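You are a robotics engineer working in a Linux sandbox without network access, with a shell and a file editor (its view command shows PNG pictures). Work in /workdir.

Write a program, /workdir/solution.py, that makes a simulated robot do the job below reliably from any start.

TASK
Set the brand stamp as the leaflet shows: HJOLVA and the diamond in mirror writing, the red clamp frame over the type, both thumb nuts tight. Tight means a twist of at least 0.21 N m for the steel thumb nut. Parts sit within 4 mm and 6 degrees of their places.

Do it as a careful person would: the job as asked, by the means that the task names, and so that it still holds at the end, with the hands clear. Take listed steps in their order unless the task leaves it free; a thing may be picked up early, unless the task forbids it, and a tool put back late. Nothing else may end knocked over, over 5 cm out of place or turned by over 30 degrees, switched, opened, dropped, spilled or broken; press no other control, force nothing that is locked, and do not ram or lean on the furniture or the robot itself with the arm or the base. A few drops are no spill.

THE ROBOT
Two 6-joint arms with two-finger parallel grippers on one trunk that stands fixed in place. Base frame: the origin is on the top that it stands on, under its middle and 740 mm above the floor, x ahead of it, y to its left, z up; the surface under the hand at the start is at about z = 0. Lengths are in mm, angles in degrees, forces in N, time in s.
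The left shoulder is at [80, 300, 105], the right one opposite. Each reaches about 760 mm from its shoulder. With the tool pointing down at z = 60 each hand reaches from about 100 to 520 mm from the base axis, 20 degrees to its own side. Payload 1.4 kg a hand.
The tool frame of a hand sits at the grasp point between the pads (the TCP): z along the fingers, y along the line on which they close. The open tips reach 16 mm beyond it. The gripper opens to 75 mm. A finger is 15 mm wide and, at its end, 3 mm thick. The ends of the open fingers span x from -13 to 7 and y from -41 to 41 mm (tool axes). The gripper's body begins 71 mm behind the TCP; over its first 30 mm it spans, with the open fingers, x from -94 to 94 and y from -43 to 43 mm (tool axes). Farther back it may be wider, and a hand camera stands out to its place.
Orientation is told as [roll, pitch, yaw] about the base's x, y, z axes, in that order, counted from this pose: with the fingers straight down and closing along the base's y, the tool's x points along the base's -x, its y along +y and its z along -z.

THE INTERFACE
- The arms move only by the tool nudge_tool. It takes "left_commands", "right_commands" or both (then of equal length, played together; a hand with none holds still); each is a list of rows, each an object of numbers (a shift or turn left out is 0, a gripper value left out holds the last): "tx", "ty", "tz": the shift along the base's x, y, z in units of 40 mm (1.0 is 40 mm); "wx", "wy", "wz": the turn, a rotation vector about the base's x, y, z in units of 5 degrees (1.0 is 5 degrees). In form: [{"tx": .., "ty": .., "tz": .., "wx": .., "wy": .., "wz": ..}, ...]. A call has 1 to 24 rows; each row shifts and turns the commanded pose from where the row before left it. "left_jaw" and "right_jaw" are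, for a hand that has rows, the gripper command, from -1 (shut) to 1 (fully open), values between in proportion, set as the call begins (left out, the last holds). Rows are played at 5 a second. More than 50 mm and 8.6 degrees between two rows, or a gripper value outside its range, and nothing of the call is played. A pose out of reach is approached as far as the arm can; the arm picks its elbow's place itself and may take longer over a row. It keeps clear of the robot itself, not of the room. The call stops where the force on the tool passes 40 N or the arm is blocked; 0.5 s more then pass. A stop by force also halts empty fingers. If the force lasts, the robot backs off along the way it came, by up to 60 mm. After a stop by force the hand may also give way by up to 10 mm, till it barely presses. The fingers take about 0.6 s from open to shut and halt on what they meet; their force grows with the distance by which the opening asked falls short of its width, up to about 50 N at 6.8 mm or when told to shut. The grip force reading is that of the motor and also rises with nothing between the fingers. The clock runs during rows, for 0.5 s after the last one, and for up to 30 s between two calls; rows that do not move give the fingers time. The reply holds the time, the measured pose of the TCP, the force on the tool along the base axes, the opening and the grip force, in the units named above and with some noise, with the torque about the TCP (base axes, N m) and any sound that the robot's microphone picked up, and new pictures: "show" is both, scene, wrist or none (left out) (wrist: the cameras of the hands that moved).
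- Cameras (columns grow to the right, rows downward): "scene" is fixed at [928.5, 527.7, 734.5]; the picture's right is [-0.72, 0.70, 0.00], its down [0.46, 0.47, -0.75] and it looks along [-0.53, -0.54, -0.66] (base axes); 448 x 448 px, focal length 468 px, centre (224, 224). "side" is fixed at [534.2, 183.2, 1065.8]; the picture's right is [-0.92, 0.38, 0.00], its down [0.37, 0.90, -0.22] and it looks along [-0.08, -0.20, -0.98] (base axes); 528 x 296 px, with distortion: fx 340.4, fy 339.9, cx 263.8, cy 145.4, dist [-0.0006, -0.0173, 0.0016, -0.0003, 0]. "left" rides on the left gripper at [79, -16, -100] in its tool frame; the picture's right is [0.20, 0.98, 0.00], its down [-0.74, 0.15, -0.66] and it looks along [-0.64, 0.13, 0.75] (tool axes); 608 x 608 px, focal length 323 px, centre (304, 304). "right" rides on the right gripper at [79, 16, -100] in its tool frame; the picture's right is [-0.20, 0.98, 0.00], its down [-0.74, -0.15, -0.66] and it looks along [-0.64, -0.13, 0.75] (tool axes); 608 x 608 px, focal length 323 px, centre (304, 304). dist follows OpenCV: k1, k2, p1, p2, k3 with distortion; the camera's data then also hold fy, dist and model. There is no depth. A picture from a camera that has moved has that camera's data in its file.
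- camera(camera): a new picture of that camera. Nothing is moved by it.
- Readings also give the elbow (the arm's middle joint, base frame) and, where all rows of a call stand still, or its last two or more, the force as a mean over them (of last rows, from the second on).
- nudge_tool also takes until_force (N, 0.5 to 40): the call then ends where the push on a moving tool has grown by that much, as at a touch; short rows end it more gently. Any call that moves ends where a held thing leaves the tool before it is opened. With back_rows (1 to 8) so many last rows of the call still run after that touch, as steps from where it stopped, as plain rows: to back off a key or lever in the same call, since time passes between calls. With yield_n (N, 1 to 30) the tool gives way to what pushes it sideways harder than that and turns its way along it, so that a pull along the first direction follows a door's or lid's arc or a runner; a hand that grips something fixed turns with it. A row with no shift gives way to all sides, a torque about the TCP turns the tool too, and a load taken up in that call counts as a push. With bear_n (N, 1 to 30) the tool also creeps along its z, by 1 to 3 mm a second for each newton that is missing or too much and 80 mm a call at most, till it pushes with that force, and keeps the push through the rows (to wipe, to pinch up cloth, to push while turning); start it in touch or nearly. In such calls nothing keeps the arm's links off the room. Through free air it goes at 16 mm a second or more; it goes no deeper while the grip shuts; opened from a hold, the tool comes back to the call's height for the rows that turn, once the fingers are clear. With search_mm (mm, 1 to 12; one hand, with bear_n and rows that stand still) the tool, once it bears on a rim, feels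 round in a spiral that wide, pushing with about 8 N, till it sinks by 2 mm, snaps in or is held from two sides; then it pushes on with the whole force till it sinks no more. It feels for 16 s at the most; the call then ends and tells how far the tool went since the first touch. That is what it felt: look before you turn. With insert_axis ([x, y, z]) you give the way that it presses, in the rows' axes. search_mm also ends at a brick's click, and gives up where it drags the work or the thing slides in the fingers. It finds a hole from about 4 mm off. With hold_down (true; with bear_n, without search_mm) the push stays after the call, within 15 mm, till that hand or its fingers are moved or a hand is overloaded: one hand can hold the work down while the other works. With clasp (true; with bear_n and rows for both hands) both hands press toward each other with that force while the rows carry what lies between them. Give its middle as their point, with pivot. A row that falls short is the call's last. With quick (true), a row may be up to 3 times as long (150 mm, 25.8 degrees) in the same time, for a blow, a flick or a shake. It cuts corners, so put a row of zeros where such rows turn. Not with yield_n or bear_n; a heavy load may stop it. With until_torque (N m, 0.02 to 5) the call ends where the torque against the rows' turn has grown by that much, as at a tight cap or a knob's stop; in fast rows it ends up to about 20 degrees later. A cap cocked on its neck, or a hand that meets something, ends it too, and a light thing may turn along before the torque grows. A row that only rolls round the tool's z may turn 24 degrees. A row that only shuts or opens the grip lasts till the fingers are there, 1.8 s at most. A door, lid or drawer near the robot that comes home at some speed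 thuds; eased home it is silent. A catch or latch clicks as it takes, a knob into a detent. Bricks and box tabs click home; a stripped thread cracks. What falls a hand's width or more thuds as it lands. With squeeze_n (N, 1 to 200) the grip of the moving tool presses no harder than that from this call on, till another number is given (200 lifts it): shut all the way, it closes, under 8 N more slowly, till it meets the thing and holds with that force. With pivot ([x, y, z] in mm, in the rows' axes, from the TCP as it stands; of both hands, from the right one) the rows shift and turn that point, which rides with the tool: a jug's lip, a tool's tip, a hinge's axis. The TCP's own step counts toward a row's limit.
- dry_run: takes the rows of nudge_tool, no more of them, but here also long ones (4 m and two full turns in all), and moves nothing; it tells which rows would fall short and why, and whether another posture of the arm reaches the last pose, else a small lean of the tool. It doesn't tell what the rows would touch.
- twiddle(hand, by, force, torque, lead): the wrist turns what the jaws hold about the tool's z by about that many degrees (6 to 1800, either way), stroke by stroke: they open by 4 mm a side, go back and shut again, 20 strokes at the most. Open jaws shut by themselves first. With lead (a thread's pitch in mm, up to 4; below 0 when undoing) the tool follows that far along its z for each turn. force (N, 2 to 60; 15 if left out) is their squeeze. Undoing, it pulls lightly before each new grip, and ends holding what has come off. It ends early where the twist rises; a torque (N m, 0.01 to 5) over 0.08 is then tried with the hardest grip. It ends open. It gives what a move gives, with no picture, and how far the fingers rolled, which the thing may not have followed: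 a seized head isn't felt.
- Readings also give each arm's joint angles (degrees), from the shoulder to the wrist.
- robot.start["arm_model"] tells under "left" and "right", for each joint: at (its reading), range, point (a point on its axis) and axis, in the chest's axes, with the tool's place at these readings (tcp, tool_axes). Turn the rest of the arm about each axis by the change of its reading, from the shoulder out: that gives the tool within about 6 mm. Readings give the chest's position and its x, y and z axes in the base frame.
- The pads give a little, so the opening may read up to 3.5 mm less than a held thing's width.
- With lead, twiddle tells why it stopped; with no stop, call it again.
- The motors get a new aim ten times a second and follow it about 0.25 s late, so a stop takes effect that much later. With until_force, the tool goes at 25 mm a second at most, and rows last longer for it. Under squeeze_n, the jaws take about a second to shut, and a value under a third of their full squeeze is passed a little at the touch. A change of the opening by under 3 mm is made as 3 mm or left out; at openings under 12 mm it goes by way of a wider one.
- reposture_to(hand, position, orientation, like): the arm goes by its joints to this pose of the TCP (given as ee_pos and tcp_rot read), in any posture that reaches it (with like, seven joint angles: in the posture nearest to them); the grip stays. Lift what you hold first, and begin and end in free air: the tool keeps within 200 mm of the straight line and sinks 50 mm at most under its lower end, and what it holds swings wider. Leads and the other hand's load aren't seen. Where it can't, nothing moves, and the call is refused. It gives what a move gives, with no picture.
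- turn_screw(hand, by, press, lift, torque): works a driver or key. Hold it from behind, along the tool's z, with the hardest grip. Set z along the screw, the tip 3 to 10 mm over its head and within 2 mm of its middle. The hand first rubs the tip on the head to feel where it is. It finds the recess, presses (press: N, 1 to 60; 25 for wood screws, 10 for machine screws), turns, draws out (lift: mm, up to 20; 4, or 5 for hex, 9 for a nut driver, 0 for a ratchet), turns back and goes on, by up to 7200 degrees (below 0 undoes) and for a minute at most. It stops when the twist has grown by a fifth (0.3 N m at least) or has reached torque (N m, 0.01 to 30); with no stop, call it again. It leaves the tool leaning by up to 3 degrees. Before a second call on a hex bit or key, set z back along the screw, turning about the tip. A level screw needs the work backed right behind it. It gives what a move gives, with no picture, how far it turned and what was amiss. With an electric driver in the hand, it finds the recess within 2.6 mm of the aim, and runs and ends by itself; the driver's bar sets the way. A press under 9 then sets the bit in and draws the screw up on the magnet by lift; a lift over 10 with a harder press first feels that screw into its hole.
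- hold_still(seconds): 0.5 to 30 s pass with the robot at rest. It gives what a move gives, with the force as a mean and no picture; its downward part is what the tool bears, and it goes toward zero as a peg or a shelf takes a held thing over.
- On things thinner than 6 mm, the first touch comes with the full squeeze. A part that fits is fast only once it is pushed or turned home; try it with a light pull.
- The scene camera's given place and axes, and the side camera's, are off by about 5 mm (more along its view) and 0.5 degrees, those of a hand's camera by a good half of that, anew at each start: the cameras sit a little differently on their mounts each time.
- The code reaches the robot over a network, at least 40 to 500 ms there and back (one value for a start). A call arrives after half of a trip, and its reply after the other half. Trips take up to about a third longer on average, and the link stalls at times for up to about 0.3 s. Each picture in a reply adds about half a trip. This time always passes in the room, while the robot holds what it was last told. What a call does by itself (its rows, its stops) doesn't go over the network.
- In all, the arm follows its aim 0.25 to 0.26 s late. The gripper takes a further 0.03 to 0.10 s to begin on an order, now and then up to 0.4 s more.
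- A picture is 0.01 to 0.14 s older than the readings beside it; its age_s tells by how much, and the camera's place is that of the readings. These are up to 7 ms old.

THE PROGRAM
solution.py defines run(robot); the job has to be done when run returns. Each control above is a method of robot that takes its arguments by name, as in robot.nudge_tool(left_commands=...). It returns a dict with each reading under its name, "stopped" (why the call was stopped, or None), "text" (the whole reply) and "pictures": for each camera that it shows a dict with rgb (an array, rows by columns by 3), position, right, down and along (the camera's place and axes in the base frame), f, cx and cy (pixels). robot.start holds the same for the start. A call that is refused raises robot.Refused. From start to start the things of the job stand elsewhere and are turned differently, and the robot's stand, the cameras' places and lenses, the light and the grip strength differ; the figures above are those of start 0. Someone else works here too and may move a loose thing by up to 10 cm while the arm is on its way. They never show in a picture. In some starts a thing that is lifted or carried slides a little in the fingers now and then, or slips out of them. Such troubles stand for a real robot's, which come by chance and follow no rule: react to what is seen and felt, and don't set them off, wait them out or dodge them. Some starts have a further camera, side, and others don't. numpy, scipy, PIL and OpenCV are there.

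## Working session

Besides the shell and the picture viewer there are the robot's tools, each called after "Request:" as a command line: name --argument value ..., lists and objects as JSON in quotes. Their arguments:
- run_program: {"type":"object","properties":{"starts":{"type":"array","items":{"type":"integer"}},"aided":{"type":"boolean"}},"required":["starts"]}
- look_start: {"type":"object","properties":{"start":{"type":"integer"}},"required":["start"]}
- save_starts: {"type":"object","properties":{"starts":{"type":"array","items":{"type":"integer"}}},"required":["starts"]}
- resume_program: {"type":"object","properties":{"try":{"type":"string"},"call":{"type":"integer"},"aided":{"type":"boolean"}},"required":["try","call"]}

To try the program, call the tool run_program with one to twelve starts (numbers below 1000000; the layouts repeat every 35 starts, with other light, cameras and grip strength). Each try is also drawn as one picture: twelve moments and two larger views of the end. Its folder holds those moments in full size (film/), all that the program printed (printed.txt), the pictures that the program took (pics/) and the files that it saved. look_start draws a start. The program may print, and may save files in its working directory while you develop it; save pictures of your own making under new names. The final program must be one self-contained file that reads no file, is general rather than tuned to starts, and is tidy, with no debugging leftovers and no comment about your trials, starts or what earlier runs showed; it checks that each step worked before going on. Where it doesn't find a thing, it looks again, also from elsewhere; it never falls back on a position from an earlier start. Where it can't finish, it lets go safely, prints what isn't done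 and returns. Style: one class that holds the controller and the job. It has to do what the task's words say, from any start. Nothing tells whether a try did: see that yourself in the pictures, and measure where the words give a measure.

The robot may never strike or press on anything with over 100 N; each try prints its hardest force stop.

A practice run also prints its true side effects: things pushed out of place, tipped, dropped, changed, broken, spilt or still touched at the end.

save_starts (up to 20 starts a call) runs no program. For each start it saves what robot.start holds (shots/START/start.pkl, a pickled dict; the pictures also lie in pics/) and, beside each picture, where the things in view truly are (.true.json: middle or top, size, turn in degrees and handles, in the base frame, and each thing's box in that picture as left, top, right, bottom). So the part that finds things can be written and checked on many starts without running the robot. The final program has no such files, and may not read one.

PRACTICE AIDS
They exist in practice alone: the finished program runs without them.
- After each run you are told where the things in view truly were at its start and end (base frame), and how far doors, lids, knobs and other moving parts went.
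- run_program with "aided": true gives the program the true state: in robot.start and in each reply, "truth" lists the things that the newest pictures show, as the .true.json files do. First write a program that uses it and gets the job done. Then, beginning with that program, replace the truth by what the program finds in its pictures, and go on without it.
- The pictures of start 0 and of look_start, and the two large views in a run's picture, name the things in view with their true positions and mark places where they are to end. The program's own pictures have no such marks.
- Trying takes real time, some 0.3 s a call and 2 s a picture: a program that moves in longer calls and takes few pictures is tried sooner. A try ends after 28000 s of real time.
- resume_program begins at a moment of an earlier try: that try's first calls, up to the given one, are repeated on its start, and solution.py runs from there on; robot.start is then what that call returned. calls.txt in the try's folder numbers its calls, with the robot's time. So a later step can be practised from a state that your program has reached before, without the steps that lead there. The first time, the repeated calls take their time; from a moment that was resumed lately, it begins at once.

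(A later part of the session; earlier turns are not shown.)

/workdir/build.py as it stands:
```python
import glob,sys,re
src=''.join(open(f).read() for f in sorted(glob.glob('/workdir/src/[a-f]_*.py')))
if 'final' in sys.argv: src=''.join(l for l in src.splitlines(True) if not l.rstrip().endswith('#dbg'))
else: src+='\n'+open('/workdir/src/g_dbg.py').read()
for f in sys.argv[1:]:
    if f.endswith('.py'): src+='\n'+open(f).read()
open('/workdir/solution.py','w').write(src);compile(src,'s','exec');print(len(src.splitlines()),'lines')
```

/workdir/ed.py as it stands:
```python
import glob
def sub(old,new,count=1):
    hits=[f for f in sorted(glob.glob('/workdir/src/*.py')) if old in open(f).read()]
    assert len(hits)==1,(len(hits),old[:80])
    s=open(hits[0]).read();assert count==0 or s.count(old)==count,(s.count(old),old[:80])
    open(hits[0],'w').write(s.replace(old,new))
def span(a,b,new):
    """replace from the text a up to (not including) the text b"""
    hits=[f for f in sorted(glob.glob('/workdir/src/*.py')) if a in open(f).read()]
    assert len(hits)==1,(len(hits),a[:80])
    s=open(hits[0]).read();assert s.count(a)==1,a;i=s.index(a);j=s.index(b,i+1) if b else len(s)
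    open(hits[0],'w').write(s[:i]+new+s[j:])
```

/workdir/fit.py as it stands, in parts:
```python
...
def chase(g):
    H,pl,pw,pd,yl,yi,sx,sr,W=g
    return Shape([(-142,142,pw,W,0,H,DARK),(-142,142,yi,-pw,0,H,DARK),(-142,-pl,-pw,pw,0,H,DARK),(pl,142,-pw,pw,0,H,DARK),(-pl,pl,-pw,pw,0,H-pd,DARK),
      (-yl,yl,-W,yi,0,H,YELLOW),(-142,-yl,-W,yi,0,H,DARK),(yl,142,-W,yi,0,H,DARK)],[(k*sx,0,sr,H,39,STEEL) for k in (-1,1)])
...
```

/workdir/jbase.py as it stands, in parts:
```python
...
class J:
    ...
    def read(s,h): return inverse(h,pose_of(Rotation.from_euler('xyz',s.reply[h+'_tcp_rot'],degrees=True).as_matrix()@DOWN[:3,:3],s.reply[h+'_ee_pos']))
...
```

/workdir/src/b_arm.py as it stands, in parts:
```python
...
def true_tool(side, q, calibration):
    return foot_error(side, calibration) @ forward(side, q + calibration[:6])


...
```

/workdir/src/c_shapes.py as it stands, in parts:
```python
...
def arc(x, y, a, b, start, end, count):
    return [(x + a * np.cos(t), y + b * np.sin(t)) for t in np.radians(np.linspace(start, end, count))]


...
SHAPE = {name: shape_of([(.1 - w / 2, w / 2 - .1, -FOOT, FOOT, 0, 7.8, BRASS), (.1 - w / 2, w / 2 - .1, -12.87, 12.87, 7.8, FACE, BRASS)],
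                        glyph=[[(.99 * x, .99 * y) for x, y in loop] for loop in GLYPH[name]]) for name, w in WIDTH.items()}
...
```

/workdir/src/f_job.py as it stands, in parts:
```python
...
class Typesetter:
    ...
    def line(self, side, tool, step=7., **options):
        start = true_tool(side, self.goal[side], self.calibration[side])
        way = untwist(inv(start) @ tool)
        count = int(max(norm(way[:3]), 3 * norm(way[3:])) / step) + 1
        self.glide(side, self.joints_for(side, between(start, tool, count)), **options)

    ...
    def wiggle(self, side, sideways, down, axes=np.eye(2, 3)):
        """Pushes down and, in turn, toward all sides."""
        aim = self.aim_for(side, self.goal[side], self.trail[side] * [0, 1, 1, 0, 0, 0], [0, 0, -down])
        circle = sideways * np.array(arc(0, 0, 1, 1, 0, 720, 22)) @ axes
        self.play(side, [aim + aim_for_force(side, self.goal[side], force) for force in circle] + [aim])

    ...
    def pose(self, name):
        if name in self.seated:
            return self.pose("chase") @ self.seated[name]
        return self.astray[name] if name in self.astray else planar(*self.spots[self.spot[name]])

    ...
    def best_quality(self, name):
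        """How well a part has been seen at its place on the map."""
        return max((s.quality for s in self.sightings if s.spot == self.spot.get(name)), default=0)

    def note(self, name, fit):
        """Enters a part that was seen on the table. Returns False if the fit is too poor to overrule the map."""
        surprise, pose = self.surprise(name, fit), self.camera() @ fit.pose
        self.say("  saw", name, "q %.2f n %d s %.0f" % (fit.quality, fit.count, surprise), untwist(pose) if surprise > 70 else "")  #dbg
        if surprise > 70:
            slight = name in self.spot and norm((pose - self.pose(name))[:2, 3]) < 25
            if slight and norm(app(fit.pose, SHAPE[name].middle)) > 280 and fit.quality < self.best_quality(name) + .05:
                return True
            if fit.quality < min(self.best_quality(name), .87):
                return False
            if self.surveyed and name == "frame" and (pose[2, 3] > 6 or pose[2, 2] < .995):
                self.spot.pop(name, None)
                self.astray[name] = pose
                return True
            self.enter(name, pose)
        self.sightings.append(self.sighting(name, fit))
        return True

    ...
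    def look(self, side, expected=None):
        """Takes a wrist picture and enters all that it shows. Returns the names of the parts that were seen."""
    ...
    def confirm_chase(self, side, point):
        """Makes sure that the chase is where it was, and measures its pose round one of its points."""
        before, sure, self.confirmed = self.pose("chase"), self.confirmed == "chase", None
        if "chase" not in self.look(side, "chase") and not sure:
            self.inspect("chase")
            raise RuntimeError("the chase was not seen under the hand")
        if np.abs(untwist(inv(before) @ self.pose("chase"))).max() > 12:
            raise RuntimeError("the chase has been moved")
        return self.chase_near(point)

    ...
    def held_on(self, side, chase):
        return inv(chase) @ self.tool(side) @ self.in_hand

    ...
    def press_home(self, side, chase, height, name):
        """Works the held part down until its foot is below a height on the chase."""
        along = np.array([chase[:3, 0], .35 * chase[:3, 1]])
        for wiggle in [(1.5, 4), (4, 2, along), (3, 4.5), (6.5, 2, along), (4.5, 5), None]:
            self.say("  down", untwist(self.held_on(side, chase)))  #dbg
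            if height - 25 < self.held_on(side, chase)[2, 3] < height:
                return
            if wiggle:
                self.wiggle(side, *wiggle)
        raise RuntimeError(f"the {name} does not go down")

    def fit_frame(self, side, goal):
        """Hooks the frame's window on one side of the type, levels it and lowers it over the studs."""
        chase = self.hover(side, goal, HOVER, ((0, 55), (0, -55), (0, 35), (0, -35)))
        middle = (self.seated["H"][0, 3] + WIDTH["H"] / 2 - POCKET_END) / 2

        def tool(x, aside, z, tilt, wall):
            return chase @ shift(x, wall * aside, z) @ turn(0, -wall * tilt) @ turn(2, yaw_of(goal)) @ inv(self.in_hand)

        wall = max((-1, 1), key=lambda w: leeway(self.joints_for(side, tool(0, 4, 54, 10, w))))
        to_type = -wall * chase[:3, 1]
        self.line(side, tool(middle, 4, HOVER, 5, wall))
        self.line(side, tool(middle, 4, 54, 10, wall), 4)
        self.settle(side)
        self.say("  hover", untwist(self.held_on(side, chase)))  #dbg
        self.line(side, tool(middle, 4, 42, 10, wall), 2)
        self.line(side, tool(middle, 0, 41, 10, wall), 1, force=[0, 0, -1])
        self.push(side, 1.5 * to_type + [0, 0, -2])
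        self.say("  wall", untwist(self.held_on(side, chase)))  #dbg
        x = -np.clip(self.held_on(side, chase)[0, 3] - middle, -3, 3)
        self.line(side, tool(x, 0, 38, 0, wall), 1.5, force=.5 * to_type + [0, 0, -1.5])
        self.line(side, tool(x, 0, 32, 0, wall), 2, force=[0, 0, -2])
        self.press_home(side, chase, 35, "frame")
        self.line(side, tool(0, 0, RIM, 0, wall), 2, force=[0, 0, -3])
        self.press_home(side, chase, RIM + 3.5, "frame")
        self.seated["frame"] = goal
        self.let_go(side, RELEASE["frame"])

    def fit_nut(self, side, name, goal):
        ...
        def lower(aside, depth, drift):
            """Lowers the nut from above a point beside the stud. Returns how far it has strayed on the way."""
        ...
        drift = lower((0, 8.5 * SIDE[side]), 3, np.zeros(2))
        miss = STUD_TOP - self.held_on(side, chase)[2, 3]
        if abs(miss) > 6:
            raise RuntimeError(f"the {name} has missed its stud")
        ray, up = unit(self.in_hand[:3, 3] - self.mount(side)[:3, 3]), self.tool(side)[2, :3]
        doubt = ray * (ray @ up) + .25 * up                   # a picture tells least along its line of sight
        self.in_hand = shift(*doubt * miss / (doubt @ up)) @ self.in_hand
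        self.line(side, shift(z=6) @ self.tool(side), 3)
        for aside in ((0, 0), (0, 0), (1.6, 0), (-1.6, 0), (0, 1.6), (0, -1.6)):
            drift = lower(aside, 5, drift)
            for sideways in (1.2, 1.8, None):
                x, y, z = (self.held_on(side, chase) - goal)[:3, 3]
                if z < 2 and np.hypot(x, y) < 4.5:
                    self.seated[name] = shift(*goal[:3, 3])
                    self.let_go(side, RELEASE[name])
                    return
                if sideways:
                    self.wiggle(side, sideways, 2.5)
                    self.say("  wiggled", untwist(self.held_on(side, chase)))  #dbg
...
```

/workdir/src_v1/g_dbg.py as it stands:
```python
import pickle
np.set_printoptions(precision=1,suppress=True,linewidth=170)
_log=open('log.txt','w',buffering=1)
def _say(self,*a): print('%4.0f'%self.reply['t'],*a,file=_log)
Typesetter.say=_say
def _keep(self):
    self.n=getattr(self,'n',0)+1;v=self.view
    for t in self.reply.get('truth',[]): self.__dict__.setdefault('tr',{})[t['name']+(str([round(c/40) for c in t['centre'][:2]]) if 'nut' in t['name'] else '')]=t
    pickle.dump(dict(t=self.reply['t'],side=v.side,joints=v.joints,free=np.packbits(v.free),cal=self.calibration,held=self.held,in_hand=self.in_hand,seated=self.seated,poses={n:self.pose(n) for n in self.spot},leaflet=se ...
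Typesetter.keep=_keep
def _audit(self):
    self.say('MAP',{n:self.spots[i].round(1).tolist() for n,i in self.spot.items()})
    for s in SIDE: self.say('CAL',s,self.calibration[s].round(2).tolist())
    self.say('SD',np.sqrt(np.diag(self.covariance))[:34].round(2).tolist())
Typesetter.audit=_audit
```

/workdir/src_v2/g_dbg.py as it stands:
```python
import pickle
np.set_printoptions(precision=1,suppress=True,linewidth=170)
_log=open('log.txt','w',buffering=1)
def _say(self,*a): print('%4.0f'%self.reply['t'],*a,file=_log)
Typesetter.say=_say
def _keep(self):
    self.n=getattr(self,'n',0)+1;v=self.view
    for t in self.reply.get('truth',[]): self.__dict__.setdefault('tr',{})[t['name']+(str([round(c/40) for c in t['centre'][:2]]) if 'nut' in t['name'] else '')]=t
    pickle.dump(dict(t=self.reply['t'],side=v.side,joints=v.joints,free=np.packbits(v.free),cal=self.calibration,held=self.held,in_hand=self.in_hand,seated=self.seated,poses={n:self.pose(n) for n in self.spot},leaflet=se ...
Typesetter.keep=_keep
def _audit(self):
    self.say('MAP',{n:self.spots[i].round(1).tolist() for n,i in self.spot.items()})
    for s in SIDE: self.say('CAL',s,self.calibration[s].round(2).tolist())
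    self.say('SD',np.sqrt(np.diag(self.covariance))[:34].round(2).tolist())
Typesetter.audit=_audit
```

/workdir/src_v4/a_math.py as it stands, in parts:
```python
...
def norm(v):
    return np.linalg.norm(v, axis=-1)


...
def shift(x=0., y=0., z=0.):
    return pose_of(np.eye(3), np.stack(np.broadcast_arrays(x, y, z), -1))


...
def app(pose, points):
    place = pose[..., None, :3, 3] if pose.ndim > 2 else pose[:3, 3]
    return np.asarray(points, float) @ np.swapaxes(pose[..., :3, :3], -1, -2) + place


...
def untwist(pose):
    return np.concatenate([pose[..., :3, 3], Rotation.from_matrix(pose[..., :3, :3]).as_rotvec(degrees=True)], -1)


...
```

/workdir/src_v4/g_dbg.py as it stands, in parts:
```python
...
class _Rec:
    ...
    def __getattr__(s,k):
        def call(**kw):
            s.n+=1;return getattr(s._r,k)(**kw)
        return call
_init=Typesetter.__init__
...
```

```bash
cd /workdir && export OMP_NUM_THREADS=1 OPENBLAS_NUM_THREADS=1 && cat > p13.py <<'EOF'
from ed import *
sub('''            slight = name in self.spot and norm((pose - self.pose(name))[:2, 3]) < 25
            if slight and norm(app(fit.pose, SHAPE[name].middle)) > 280 and fit.quality < self.best_quality(name) + .05:
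                return True
''','''            moved = norm((pose - self.pose(name))[:2, 3]) if name in self.spot else np.inf
            distant = norm(app(fit.pose, SHAPE[name].middle)) > 280 and fit.quality < self.best_quality(name) + .05
            if moved < (25 if distant else 10 if name == "chase" and self.seated else 0):
                return True
''')
sub('''        if "chase" not in self.look(side, "chase") and not sure:
''','''        if not ("chase" in self.look(side, "chase") or sure or any(map(self.follow, reversed(self.seated)))):
''')
span('''        along = np.array([chase[:3, 0], .35''','''    def fit_frame(''','''        along, tool = np.array([chase[:3, 0], .35 * chase[:3, 1]]), true_tool(side, self.goal[side], self.calibration[side])
        for aside, *wiggle in [(0, 1.5, 4), (1.8, 4, 2, along), (-1.8, 4, 2, along), (3.6, 3, 4.5), (-3.6, 3, 4.5),
                               (0, 6.5, 2, along), (0, 4.5, 5), (0,)]:
            self.say("  down", untwist(self.held_on(side, chase)))  #dbg
            if height - 25 < self.held_on(side, chase)[2, 3] < height:
                return
            if wiggle:
                self.line(side, shift(*aside * along[0]) @ tool, .6, force=[0, 0, -2.5])
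                self.wiggle(side, *wiggle)
        raise RuntimeError(f"the {name} does not go down")

''')
sub('''        for aside in ((0, 0), (0, 0), (1.6, 0), (-1.6, 0), (0, 1.6), (0, -1.6)):
''','''        for aside in [(0, 0), *arc(0, 0, 1.8, 1.8, 0, 450, 4), *arc(0, 0, 3.4, 3.4, 45, 345, 6)]:
''')
sub('''            for sideways in (1.2, 1.8, None):''','''            for sideways in (1.4, 2.3, None):''')
sub("arc(0, 0, 1.8, 1.8, 0, 450, 4)","arc(0, 0, 1.8, 1.8, 0, 270, 4)")
sub("[(0, 0), *arc(0, 0, 1.8","[(0, 0), (0, 0), *arc(0, 0, 1.8")
EOF
python3 p13.py; python3 build.py; cat x3.py; cat xr.py; cat ck.py
```

```text
2257 lines
# development only: the fingers let go of each listed part once, in mid-carry
DROP=set(LOOSE);_rng=np.random.default_rng(int(__import__('time').time()))
_travel=Typesetter.travel
def _travel2(self,side,goal,opening=None):
    if self.held in DROP and side==self.working:
        DROP.discard(self.held)
        w=route(side,self.goal[side],goal,self.calibration[side],self.balls(side,self.opening(side)),self.room(side))
        if w is not None:
            self.swing(side,[self.goal[side]+(w[0]-self.goal[side])*_rng.uniform(.1,.7)])
            self.say('DROP',self.held,untwist(self.tool(side))[:3])
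            q=self.goal[side]+(w[0]-self.goal[side])*.25
            self.swing(side,[q],opening=min(75,self.opening(side)+14));self.wait(side,2);self.wait(side,4,opening=0)
            raise RuntimeError('dropped on purpose')
    _travel(self,side,goal,opening)
Typesetter.travel=_travel2
# development only: resume from a checkpoint that is embedded below
def run(robot):
    j=Typesetter(robot);j.__dict__.update(pickle.loads(__import__('base64').b64decode(CK)));j.sightings=[Sighting(*s) for s in j.sightings]
    j.survey=lambda _:True;first=dict(j.first);to=j.take_over
    def once(side):
        j.first=dict(first)
        if side=='right': del j.take_over
    j.take_over=once
    j.set_stamp()
import sys,base64,os
run,n=sys.argv[1],int(sys.argv[2])
open('/workdir/xck.py','w').write('CK=%r\n'%base64.b64encode(open(f'/workdir/runs/{run}/c{n:04d}.pkl','rb').read()))
os.system('cd /workdir; python3 build.py xck.py xr.py '+' '.join(sys.argv[3:]))
```

```bash
cd /workdir && export OMP_NUM_THREADS=1 OPENBLAS_NUM_THREADS=1 && python3 - <<'EOF'
s=open('/workdir/src/g_dbg.py').read()
s=s.replace('''            s.n+=1;return getattr(s._r,k)(**kw)
''','''            s.n+=1;r=getattr(s._r,k)(**kw)
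            for l in r['text'].splitlines():
                if any(w in l.lower() for w in ('sound','heard','microphone','thud','click','crack')): print('%4.0f'%r.get('t',0),'SOUND',l[:150],file=_log)
            return r
''')
open('/workdir/src/g_dbg.py','w').write(s)
EOF
python3 build.py x3.py; for r in runs/022_start*; do echo $r $(grep twist $r/log.txt | awk '{t=$1; if (t-p>20 && NR>1) printf "| "; p=t; printf "%s ", $4}'); done
```

```text
2276 lines
runs/022_start16
runs/022_start18 0.23 0.25 0.30 0.23 0.30 0.33 0.35 | 0.21 0.26 0.18 0.19 0.34 0.21 0.29 0.33 0.29 0.33 0.39
runs/022_start19 0.16 0.18 0.22 0.22 0.27 0.26 0.25 0.31 0.30 0.29 0.33 0.35 | 0.26 0.27 0.27 0.32 0.27 0.33 0.28 0.34
runs/022_start20 0.20 0.21 0.23 0.23 0.25 0.27 0.29 0.31 0.30 0.33 0.31 0.34 0.32 0.37 | 0.24 0.23 0.24 0.27 0.25 0.30 0.25 0.25 0.25 0.22 0.26 0.26 0.26 0.22 0.24 0.23 0.24 0.26 0.32 0.28 0.25 0.29 0.34 0.36
runs/022_start21 0.26 0.24 0.29 0.24 0.26 0.25 0.30 0.34 0.35 | 0.28 0.28 0.28 0.30 0.28 0.32 0.36
runs/022_start22 0.27 0.25 0.24 0.30 0.31 0.31 0.33 0.35 | 0.24 0.30 0.29 0.31 0.26 0.31 0.37
runs/022_start23 0.25 0.28 0.28 0.31 0.32 0.32 0.34 0.39 | 0.32 0.30 0.37
runs/022_start24 0.19 0.23 0.24 0.28 0.28 0.26 0.28 0.28 0.32 0.33 0.34 | 0.25 0.21 0.27 0.26 0.33 0.34
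runs/022_start25 0.14 0.16 0.19 0.21 0.19 0.28 0.28 0.28 0.29 0.23 0.27 0.32 0.36 | 0.30 0.30 0.39
runs/022_start28 0.21 0.23 0.27 0.27 0.28 0.33 0.27 0.26 0.36 | 0.17 0.19 0.22 0.23 0.13 0.26 0.25 0.26 0.31 0.37
runs/022_start29 0.26 0.28 0.33 0.29 0.33 0.33 0.32 0.35 | 0.32 0.35
runs/022_start32 0.25 0.28 0.27 0.28 0.27 0.36 | 0.29 0.27 0.31 0.32 0.30 0.30 0.36
```

Request:
run_program --starts '[16,30,31,33,19,25]' --aided true

```text
start 16: the program ran to its end; ended at 1758 s after 835 calls; force stops 0; side effects: stp o is still touched; picture: runs/024_start16/film.png
truly, at the start (base frame, mm): stamp chase middle [370.0, 32.0, 20.0], turned 94.0 degrees; diamond type middle [476.0, -67.0, 18.0], turned 41.0 degrees; letter a type middle [471.0, 7.0, 18.0], turned 28.0 degrees; letter v type middle [332.0, 288.0, 18.0], turned -40.0 degrees; letter l type middle [489.0, 107.0, 18.0], turned -52.0 degrees; letter o type middle [127.0, 239.0, 18.0], turned -13.0 degrees; letter j type middle [340.0, -212.0, 18.0], turned 41.0 degrees; letter h type middle [422.0, 315.0, 18.0], turned -128.0 degrees; clamp frame middle [251.0, 63.0, 5.0], turned -87.0 degrees; steel thumb nut middle [161.0, 341.0, 6.0], turned -25.0 degrees; steel thumb nut middle [182.0, -78.0, 6.0], turned -22.0 degrees; leaflet middle [643.0, 61.0, 133.0], turned -92.0 degrees; trial roll middle [690.0, -500.0, 49.0], turned -130.0 degrees
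truly, at the end (base frame, mm): stamp chase middle [370.0, 32.0, 20.0], turned 94.0 degrees; diamond type middle [375.0, -44.0, 28.0], turned -86.0 degrees; letter a type middle [374.0, -20.0, 28.0], turned 94.0 degrees; letter v type middle [372.0, 7.0, 28.0], turned 94.0 degrees; letter l type middle [370.0, 31.0, 28.0], turned 94.0 degrees; letter o type middle [250.0, -299.0, 159.0], turned -179.0 degrees; letter j type middle [340.0, -212.0, 18.0], turned 41.0 degrees; letter h type middle [422.0, 315.0, 18.0], turned -128.0 degrees; clamp frame middle [265.0, 36.0, 5.0], turned -92.0 degrees; steel thumb nut middle [161.0, 341.0, 6.0], turned -25.0 degrees; steel thumb nut middle [182.0, -78.0, 6.0], turned -22.0 degrees
Trying again: dropped on purpose.
Trying again: dropped on purpose.
Trying again: the A was not seen under the hand.
Trying again: dropped on purpose.
Trying again: dropped on purpose.
Trying again: dropped on purpose.
Trying again: the fingers did not get hold of the O.
Trying again: the fingers did not get hold of the O.
Trying again: the fingers did not get hold of the O.
Trying again: the fingers did not get hold of the O.
Trying again: the fingers did not get hold of the O.
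Trying again: the fingers did not get hold of the O.
Trying again: the fingers did not get hold of the O.
Trying again: the fingers did not get hold of the O.
Trying again: the fingers did not get hold of the O.
Trying again: the fingers did not get hold of the O.
Trying again: the fingers did not get hold of the O.
Trying again: the fingers did not get hold of the O.
Trying again: the fingers did not get hold of the O.
Trying again: the fingers did not get hold of the O.
Giving up: the O has failed too often.
Not done: the O is not set, the J is not set, the H is not set, the frame is not set, the nut 1 is not set, the nut 2 is not set.

start 30: the program ran to its end; ended at 2337 s after 1187 calls; force stops 0; side effects: none; picture: runs/024_start30/film.png
truly, at the start (base frame, mm): stamp chase middle [491.0, 56.0, 20.0], turned -124.0 degrees; diamond type middle [261.0, -4.0, 18.0], turned -167.0 degrees; letter a type middle [304.0, -56.0, 18.0], turned 149.0 degrees; letter v type middle [645.0, 199.0, 18.0], turned -12.0 degrees; letter l type middle [206.0, 69.0, 18.0], turned 117.0 degrees; letter o type middle [537.0, 390.0, 18.0], turned -138.0 degrees; letter j type middle [151.0, -19.0, 18.0], turned 0.0 degrees; letter h type middle [313.0, 268.0, 18.0], turned -28.0 degrees; clamp frame middle [375.0, 153.0, 5.0], turned -118.0 degrees; steel thumb nut middle [314.0, 400.0, 6.0], turned -27.0 degrees; steel thumb nut middle [209.0, -90.0, 6.0], turned -12.0 degrees; trial roll middle [276.0, -488.0, 49.0], turned -175.0 degrees; leaflet middle [566.0, -155.0, 133.0], turned -135.0 degrees
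truly, at the end (base frame, mm): stamp chase middle [491.0, 56.0, 20.0], turned -124.0 degrees; diamond type middle [534.0, 118.0, 28.0], turned -125.0 degrees; letter a type middle [520.0, 99.0, 28.0], turned -125.0 degrees; letter v type middle [505.0, 76.0, 28.0], turned -125.0 degrees; letter l type middle [491.0, 57.0, 28.0], turned -125.0 degrees; letter o type middle [477.0, 35.0, 28.0], turned -125.0 degrees; letter j type middle [454.0, 2.0, 28.0], turned -125.0 degrees; letter h type middle [313.0, 268.0, 18.0], turned -28.0 degrees; clamp frame middle [375.0, 160.0, 5.0], turned -116.0 degrees; steel thumb nut middle [314.0, 400.0, 6.0], turned -27.0 degrees; steel thumb nut middle [209.0, -90.0, 6.0], turned -12.0 degrees; trial roll middle [276.0, -488.0, 49.0], turned -175.0 degrees; leaflet middle [566.0, -155.0, 133.0], turned -135.0 degrees
Trying again: dropped on purpose.
Trying again: the fingers did not get hold of the diamond.
Trying again: the diamond was not seen under the hand.
Trying again: dropped on purpose.
Trying again: dropped on purpose.
Trying again: the fingers did not get hold of the V.
Trying again: the fingers did not get hold of the V.
Trying again: the fingers did not get hold of the V.
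Trying again: the fingers did not get hold of the V.
Trying again: the fingers did not get hold of the V.
Trying again: the fingers did not get hold of the V.
Trying again: the fingers did not get hold of the V.
Trying again: the fingers did not get hold of the V.
Trying again: the fingers did not get down beside the V.
Trying again: the fingers did not get hold of the V.
Trying again: the fingers did not get hold of the V.
Trying again: the fingers did not get hold of the V.
Trying again: the fingers did not get hold of the V.
Trying again: dropped on purpose.
Trying again: dropped on purpose.
Trying again: the fingers did not get hold of the O.
Trying again: the fingers did not get hold of the O.
Trying again: the fingers did not get hold of the O.
Trying again: the fingers did not get hold of the O.
Trying again: the fingers did not get hold of the O.
Trying again: the fingers did not get hold of the O.
Trying again: dropped on purpose.
Trying again: the chase has been moved.
Trying again: the J does not go down.
Trying again: the J does not go down.
Trying again: the J does not sit right.
Giving up: the J cannot be found.
Not done: the J is not set, the H is not set, the frame is not set, the nut 1 is not set, the nut 2 is not set.

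start 31: the program ran to its end; ended at 2402 s after 1230 calls; force stops 0; side effects: none; picture: runs/024_start31/film.png
truly, at the start (base frame, mm): stamp chase middle [406.0, 71.0, 20.0], turned -90.0 degrees; diamond type middle [348.0, -362.0, 18.0], turned 49.0 degrees; letter a type middle [529.0, -185.0, 18.0], turned -59.0 degrees; letter v type middle [314.0, 296.0, 18.0], turned 131.0 degrees; letter l type middle [236.0, -135.0, 18.0], turned 28.0 degrees; letter o type middle [151.0, 192.0, 18.0], turned -84.0 degrees; letter j type middle [170.0, -217.0, 18.0], turned -9.0 degrees; letter h type middle [492.0, 196.0, 18.0], turned 133.0 degrees; clamp frame middle [276.0, 44.0, 5.0], turned -101.0 degrees; steel thumb nut middle [170.0, 54.0, 6.0], turned 163.0 degrees; steel thumb nut middle [138.0, -134.0, 6.0], turned -58.0 degrees; leaflet middle [640.0, 75.0, 133.0], turned -91.0 degrees; trial roll middle [690.0, -500.0, 49.0], turned -130.0 degrees
truly, at the end (base frame, mm): stamp chase middle [406.0, 71.0, 20.0], turned -90.0 degrees; diamond type middle [406.0, 148.0, 28.0], turned 90.0 degrees; letter a type middle [406.0, 124.0, 28.0], turned -90.0 degrees; letter v type middle [406.0, 97.0, 28.0], turned -90.0 degrees; letter l type middle [406.0, 73.0, 28.0], turned -90.0 degrees; letter o type middle [406.0, 48.0, 28.0], turned 90.0 degrees; letter j type middle [406.0, 23.0, 28.0], turned -90.0 degrees; letter h type middle [406.0, 0.0, 28.0], turned 90.0 degrees; clamp frame middle [405.0, 71.0, 23.0], turned -90.0 degrees; steel thumb nut middle [407.0, 191.0, 33.0], turned -174.0 degrees; steel thumb nut middle [406.0, -49.0, 33.0], turned -16.0 degrees; leaflet middle [640.0, 75.0, 133.0], turned -91.0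 degrees
Trying again: dropped on purpose.
Trying again: the A was not seen under the hand.
Trying again: dropped on purpose.
Trying again: dropped on purpose.
Trying again: the left arm was stopped: stopped in row 11 (left hand): the held thing left the tool; the commanded pose is now the measured one.
Trying again: the fingers did not get hold of the V.
Trying again: the left arm was stopped: stopped in row 11 (left hand): the held thing left the tool; the commanded pose is now the measured one.
Trying again: dropped on purpose.
Trying again: the left arm was stopped: stopped in row 7 (left hand): the held thing left the tool; the commanded pose is now the measured one.
Trying again: dropped on purpose.
Trying again: dropped on purpose.
Trying again: dropped on purpose.
Trying again: the left arm was stopped: stopped in row 6 (left hand): the held thing left the tool; the commanded pose is now the measured one.
Trying again: dropped on purpose.
Trying again: the left arm was stopped: stopped in row 9 (left hand): the held thing left the tool; the commanded pose is now the measured one.
Trying again: the left arm was stopped: stopped in row 7 (left hand): the held thing left the tool; the commanded pose is now the measured one.
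Trying again: dropped on purpose.
Trying again: dropped on purpose.
The stamp is set.

start 33: the program ran to its end; ended at 2030 s after 1094 calls; force stops 0; side effects: none; picture: runs/024_start33/film.png
truly, at the start (base frame, mm): stamp chase middle [371.0, 27.0, 20.0], turned -92.0 degrees; diamond type middle [311.0, -310.0, 18.0], turned -140.0 degrees; letter a type middle [149.0, -66.0, 18.0], turned 177.0 degrees; letter v type middle [469.0, 112.0, 18.0], turned 41.0 degrees; letter l type middle [466.0, -109.0, 18.0], turned -76.0 degrees; letter o type middle [381.0, 226.0, 18.0], turned -75.0 degrees; letter j type middle [207.0, -123.0, 18.0], turned 168.0 degrees; letter h type middle [467.0, 267.0, 18.0], turned -138.0 degrees; clamp frame middle [232.0, 119.0, 5.0], turned -95.0 degrees; steel thumb nut middle [420.0, 322.0, 6.0], turned -82.0 degrees; steel thumb nut middle [280.0, -124.0, 6.0], turned 41.0 degrees; leaflet middle [624.0, 47.0, 133.0], turned -85.0 degrees; trial roll middle [690.0, -500.0, 49.0], turned -130.0 degrees
truly, at the end (base frame, mm): stamp chase middle [371.0, 27.0, 20.0], turned -92.0 degrees; diamond type middle [373.0, 103.0, 28.0], turned -92.0 degrees; letter a type middle [372.0, 79.0, 28.0], turned -92.0 degrees; letter v type middle [371.0, 52.0, 28.0], turned -92.0 degrees; letter l type middle [370.0, 28.0, 28.0], turned -92.0 degrees; letter o type middle [369.0, 3.0, 28.0], turned -92.0 degrees; letter j type middle [368.0, -21.0, 28.0], turned -92.0 degrees; letter h type middle [368.0, -44.0, 28.0], turned 88.0 degrees; clamp frame middle [370.0, 26.0, 23.0], turned -92.0 degrees; steel thumb nut middle [375.0, 147.0, 33.0], turned -74.0 degrees; steel thumb nut middle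 [370.0, -90.0, 41.0], turned -73.0 degrees; leaflet middle [624.0, 47.0, 133.0], turned -85.0 degrees
Trying again: dropped on purpose.
Trying again: dropped on purpose.
Trying again: dropped on purpose.
Trying again: dropped on purpose.
Trying again: dropped on purpose.
Trying again: dropped on purpose.
Trying again: the fingers did not get hold of the J.
Trying again: the fingers did not get hold of the J.
Trying again: dropped on purpose.
Trying again: dropped on purpose.
Trying again: dropped on purpose.
Trying again: dropped on purpose.
Trying again: the nut 2 does not sit right.
Trying again: the fingers cannot get at the nut 2.
Trying again: the fingers cannot get at the nut 2.
Trying again: the fingers cannot get at the nut 2.
Trying again: the fingers cannot get at the nut 2.
Trying again: the fingers cannot get at the nut 2.
Trying again: the fingers cannot get at the nut 2.
Trying again: the fingers cannot get at the nut 2.
Trying again: the nut 2 does not sit right.
Giving up: the nut 2 cannot be found.
Not done: the nut 2 is not set.

start 19: the program ran to its end; ended at 2166 s after 1043 calls; force stops 0; side effects: none; picture: runs/024_start19/film.png
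truly, at the start (base frame, mm): stamp chase middle [371.0, 111.0, 20.0], turned -100.0 degrees; diamond type middle [472.0, -65.0, 18.0], turned 154.0 degrees; letter a type middle [542.0, -155.0, 18.0], turned -75.0 degrees; letter v type middle [169.0, 265.0, 18.0], turned -69.0 degrees; letter l type middle [403.0, -145.0, 18.0], turned 94.0 degrees; letter o type middle [273.0, 273.0, 18.0], turned 170.0 degrees; letter j type middle [305.0, -179.0, 18.0], turned 112.0 degrees; letter h type middle [476.0, 158.0, 18.0], turned 178.0 degrees; clamp frame middle [205.0, 73.0, 5.0], turned -73.0 degrees; steel thumb nut middle [325.0, 450.0, 6.0], turned -112.0 degrees; steel thumb nut middle [107.0, -88.0, 6.0], turned 19.0 degrees; leaflet middle [618.0, 127.0, 133.0], turned -90.0 degrees; trial roll middle [690.0, -450.0, 49.0], turned -130.0 degrees
truly, at the end (base frame, mm): stamp chase middle [371.0, 111.0, 20.0], turned -100.0 degrees; diamond type middle [383.0, 186.0, 28.0], turned 80.0 degrees; letter a type middle [379.0, 163.0, 28.0], turned -100.0 degrees; letter v type middle [375.0, 136.0, 28.0], turned -100.0 degrees; letter l type middle [371.0, 112.0, 28.0], turned -100.0 degrees; letter o type middle [367.0, 87.0, 28.0], turned -99.0 degrees; letter j type middle [363.0, 64.0, 28.0], turned -99.0 degrees; letter h type middle [359.0, 40.0, 28.0], turned -99.0 degrees; clamp frame middle [370.0, 111.0, 23.0], turned -100.0 degrees; steel thumb nut middle [391.0, 229.0, 33.0], turned -120.0 degrees; steel thumb nut middle [351.0, -8.0, 33.0], turned 45.0 degrees; leaflet middle [618.0, 127.0, 133.0], turned -90.0 degrees
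Trying again: dropped on purpose.
Trying again: dropped on purpose.
Trying again: dropped on purpose.
Trying again: dropped on purpose.
Trying again: the right arm was stopped: stopped in row 9 (right hand): the held thing left the tool; the commanded pose is now the measured one.
Trying again: dropped on purpose.
Trying again: dropped on purpose.
Trying again: dropped on purpose.
Trying again: dropped on purpose.
Trying again: dropped on purpose.
Trying again: dropped on purpose.
The stamp is set.

start 25: the program ran to its end; ended at 1942 s after 1045 calls; force stops 0; side effects: none; picture: runs/024_start25/film.png
truly, at the start (base frame, mm): stamp chase middle [394.0, 94.0, 20.0], turned -85.0 degrees; diamond type middle [345.0, -319.0, 18.0], turned -12.0 degrees; letter a type middle [316.0, -133.0, 18.0], turned 144.0 degrees; letter v type middle [258.0, 154.0, 18.0], turned 103.0 degrees; letter l type middle [498.0, 111.0, 18.0], turned -82.0 degrees; letter o type middle [322.0, 366.0, 18.0], turned -32.0 degrees; letter j type middle [314.0, -221.0, 18.0], turned -54.0 degrees; letter h type middle [261.0, 412.0, 18.0], turned -98.0 degrees; clamp frame middle [210.0, -28.0, 5.0], turned 102.0 degrees; steel thumb nut middle [478.0, 374.0, 6.0], turned 23.0 degrees; steel thumb nut middle [434.0, -98.0, 6.0], turned 32.0 degrees; leaflet middle [649.0, 32.0, 133.0], turned -88.0 degrees; trial roll middle [690.0, -500.0, 49.0], turned -130.0 degrees
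truly, at the end (base frame, mm): stamp chase middle [394.0, 94.0, 20.0], turned -85.0 degrees; diamond type middle [387.0, 169.0, 28.0], turned 95.0 degrees; letter a type middle [389.0, 146.0, 28.0], turned -85.0 degrees; letter v type middle [391.0, 119.0, 28.0], turned -85.0 degrees; letter l type middle [394.0, 95.0, 28.0], turned -85.0 degrees; letter o type middle [396.0, 70.0, 28.0], turned -85.0 degrees; letter j type middle [398.0, 46.0, 28.0], turned -85.0 degrees; letter h type middle [400.0, 23.0, 28.0], turned -85.0 degrees; clamp frame middle [393.0, 95.0, 23.0], turned 95.0 degrees; steel thumb nut middle [383.0, 213.0, 33.0], turned 19.0 degrees; steel thumb nut middle [405.0, -26.0, 33.0], turned 7.0 degrees
Trying again: dropped on purpose.
Trying again: dropped on purpose.
Trying again: the A was not seen under the hand.
Trying again: dropped on purpose.
Trying again: dropped on purpose.
Trying again: dropped on purpose.
Trying again: dropped on purpose.
Trying again: dropped on purpose.
Trying again: dropped on purpose.
Trying again: the frame does not go down.
Trying again: the frame does not go down.
Trying again: dropped on purpose.
Trying again: dropped on purpose.
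The stamp is set.
```

```bash
cd /workdir; ls; wc -l src/*; cat build.py; cat x3.py; ls runs | tail -20
```

```text
all.pkl
base.py
build.py
cams.pkl
chasefits.pkl
ck.py
crop.py
data.py
e1.py
e2.py
e3.py
e4.py
e5.py
e6.py
e7.py
e8.py
ed.py
fit.py
hand.pkl
jbase.py
kin.py
lib.py
m.py
mont.py
p1.py
p10.py
p11.py
p12.py
p13.py
p2.py
p3.py
p4.py
p5.py
p6.py
p7.py
p8.py
p9.py
pics
pl.py
prep.py
prep2.py
runs
s.py
shots
solution.py
src
src_v1
src_v2
src_v3
src_v4
start0
t1.py
t10.py
t11.py
t12.py
t13.py
t14.py
t15.py
t16.py
t16b.py
t2.py
t20.py
t21.py
t22.py
t23.py
t24.py
t25.py
t26.py
t3.py
t30.py
t31.py
t32.py
t33.py
t34.py
t35.py
t36.py
t37.py
t38.py
t39.py
t4.py
t40.py
t41.py
t42.py
t43.py
t44.py
t45.py
t46.py
t47.py
t48.py
t49.py
t5.py
t50.py
t51.py
t52.py
t53.py
t54.py
t55.py
t56.py
t57.py
t58.py
t59.py
t6.py
t7.py
t8.py
t9.py
tab.py
types.pkl
v
vis.py
x1.py
x2.py
x3.py
x4.py
xr.py
    76 src/a_math.py
   104 src/b_arm.py
   253 src/c_shapes.py
   303 src/d_find.py
   227 src/e_room.py
  1259 src/f_job.py
    37 src/g_dbg.py
  2259 total
import glob,sys,re
src=''.join(open(f).read() for f in sorted(glob.glob('/workdir/src/[a-f]_*.py')))
if 'final' in sys.argv: src=''.join(l for l in src.splitlines(True) if not l.rstrip().endswith('#dbg'))
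else: src+='\n'+open('/workdir/src/g_dbg.py').read()
for f in sys.argv[1:]:
    if f.endswith('.py'): src+='\n'+open(f).read()
open('/workdir/solution.py','w').write(src);compile(src,'s','exec');print(len(src.splitlines()),'lines')
# development only: the fingers let go of each listed part once, in mid-carry
DROP=set(LOOSE);_rng=np.random.default_rng(int(__import__('time').time()))
_travel=Typesetter.travel
def _travel2(self,side,goal,opening=None):
    if self.held in DROP and side==self.working:
        DROP.discard(self.held)
        w=route(side,self.goal[side],goal,self.calibration[side],self.balls(side,self.opening(side)),self.room(side))
        if w is not None:
            self.swing(side,[self.goal[side]+(w[0]-self.goal[side])*_rng.uniform(.1,.7)])
            self.say('DROP',self.held,untwist(self.tool(side))[:3])
            q=self.goal[side]+(w[0]-self.goal[side])*.25
            self.swing(side,[q],opening=min(75,self.opening(side)+14));self.wait(side,2);self.wait(side,4,opening=0)
            raise RuntimeError('dropped on purpose')
    _travel(self,side,goal,opening)
Typesetter.travel=_travel2
021_start3
022_start16
022_start18
022_start19
022_start20
022_start21
022_start22
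022_start23
022_start24
022_start25
022_start28
022_start29
022_start32
023_start16
024_start16
024_start19
024_start25
024_start30
024_start31
024_start33
```

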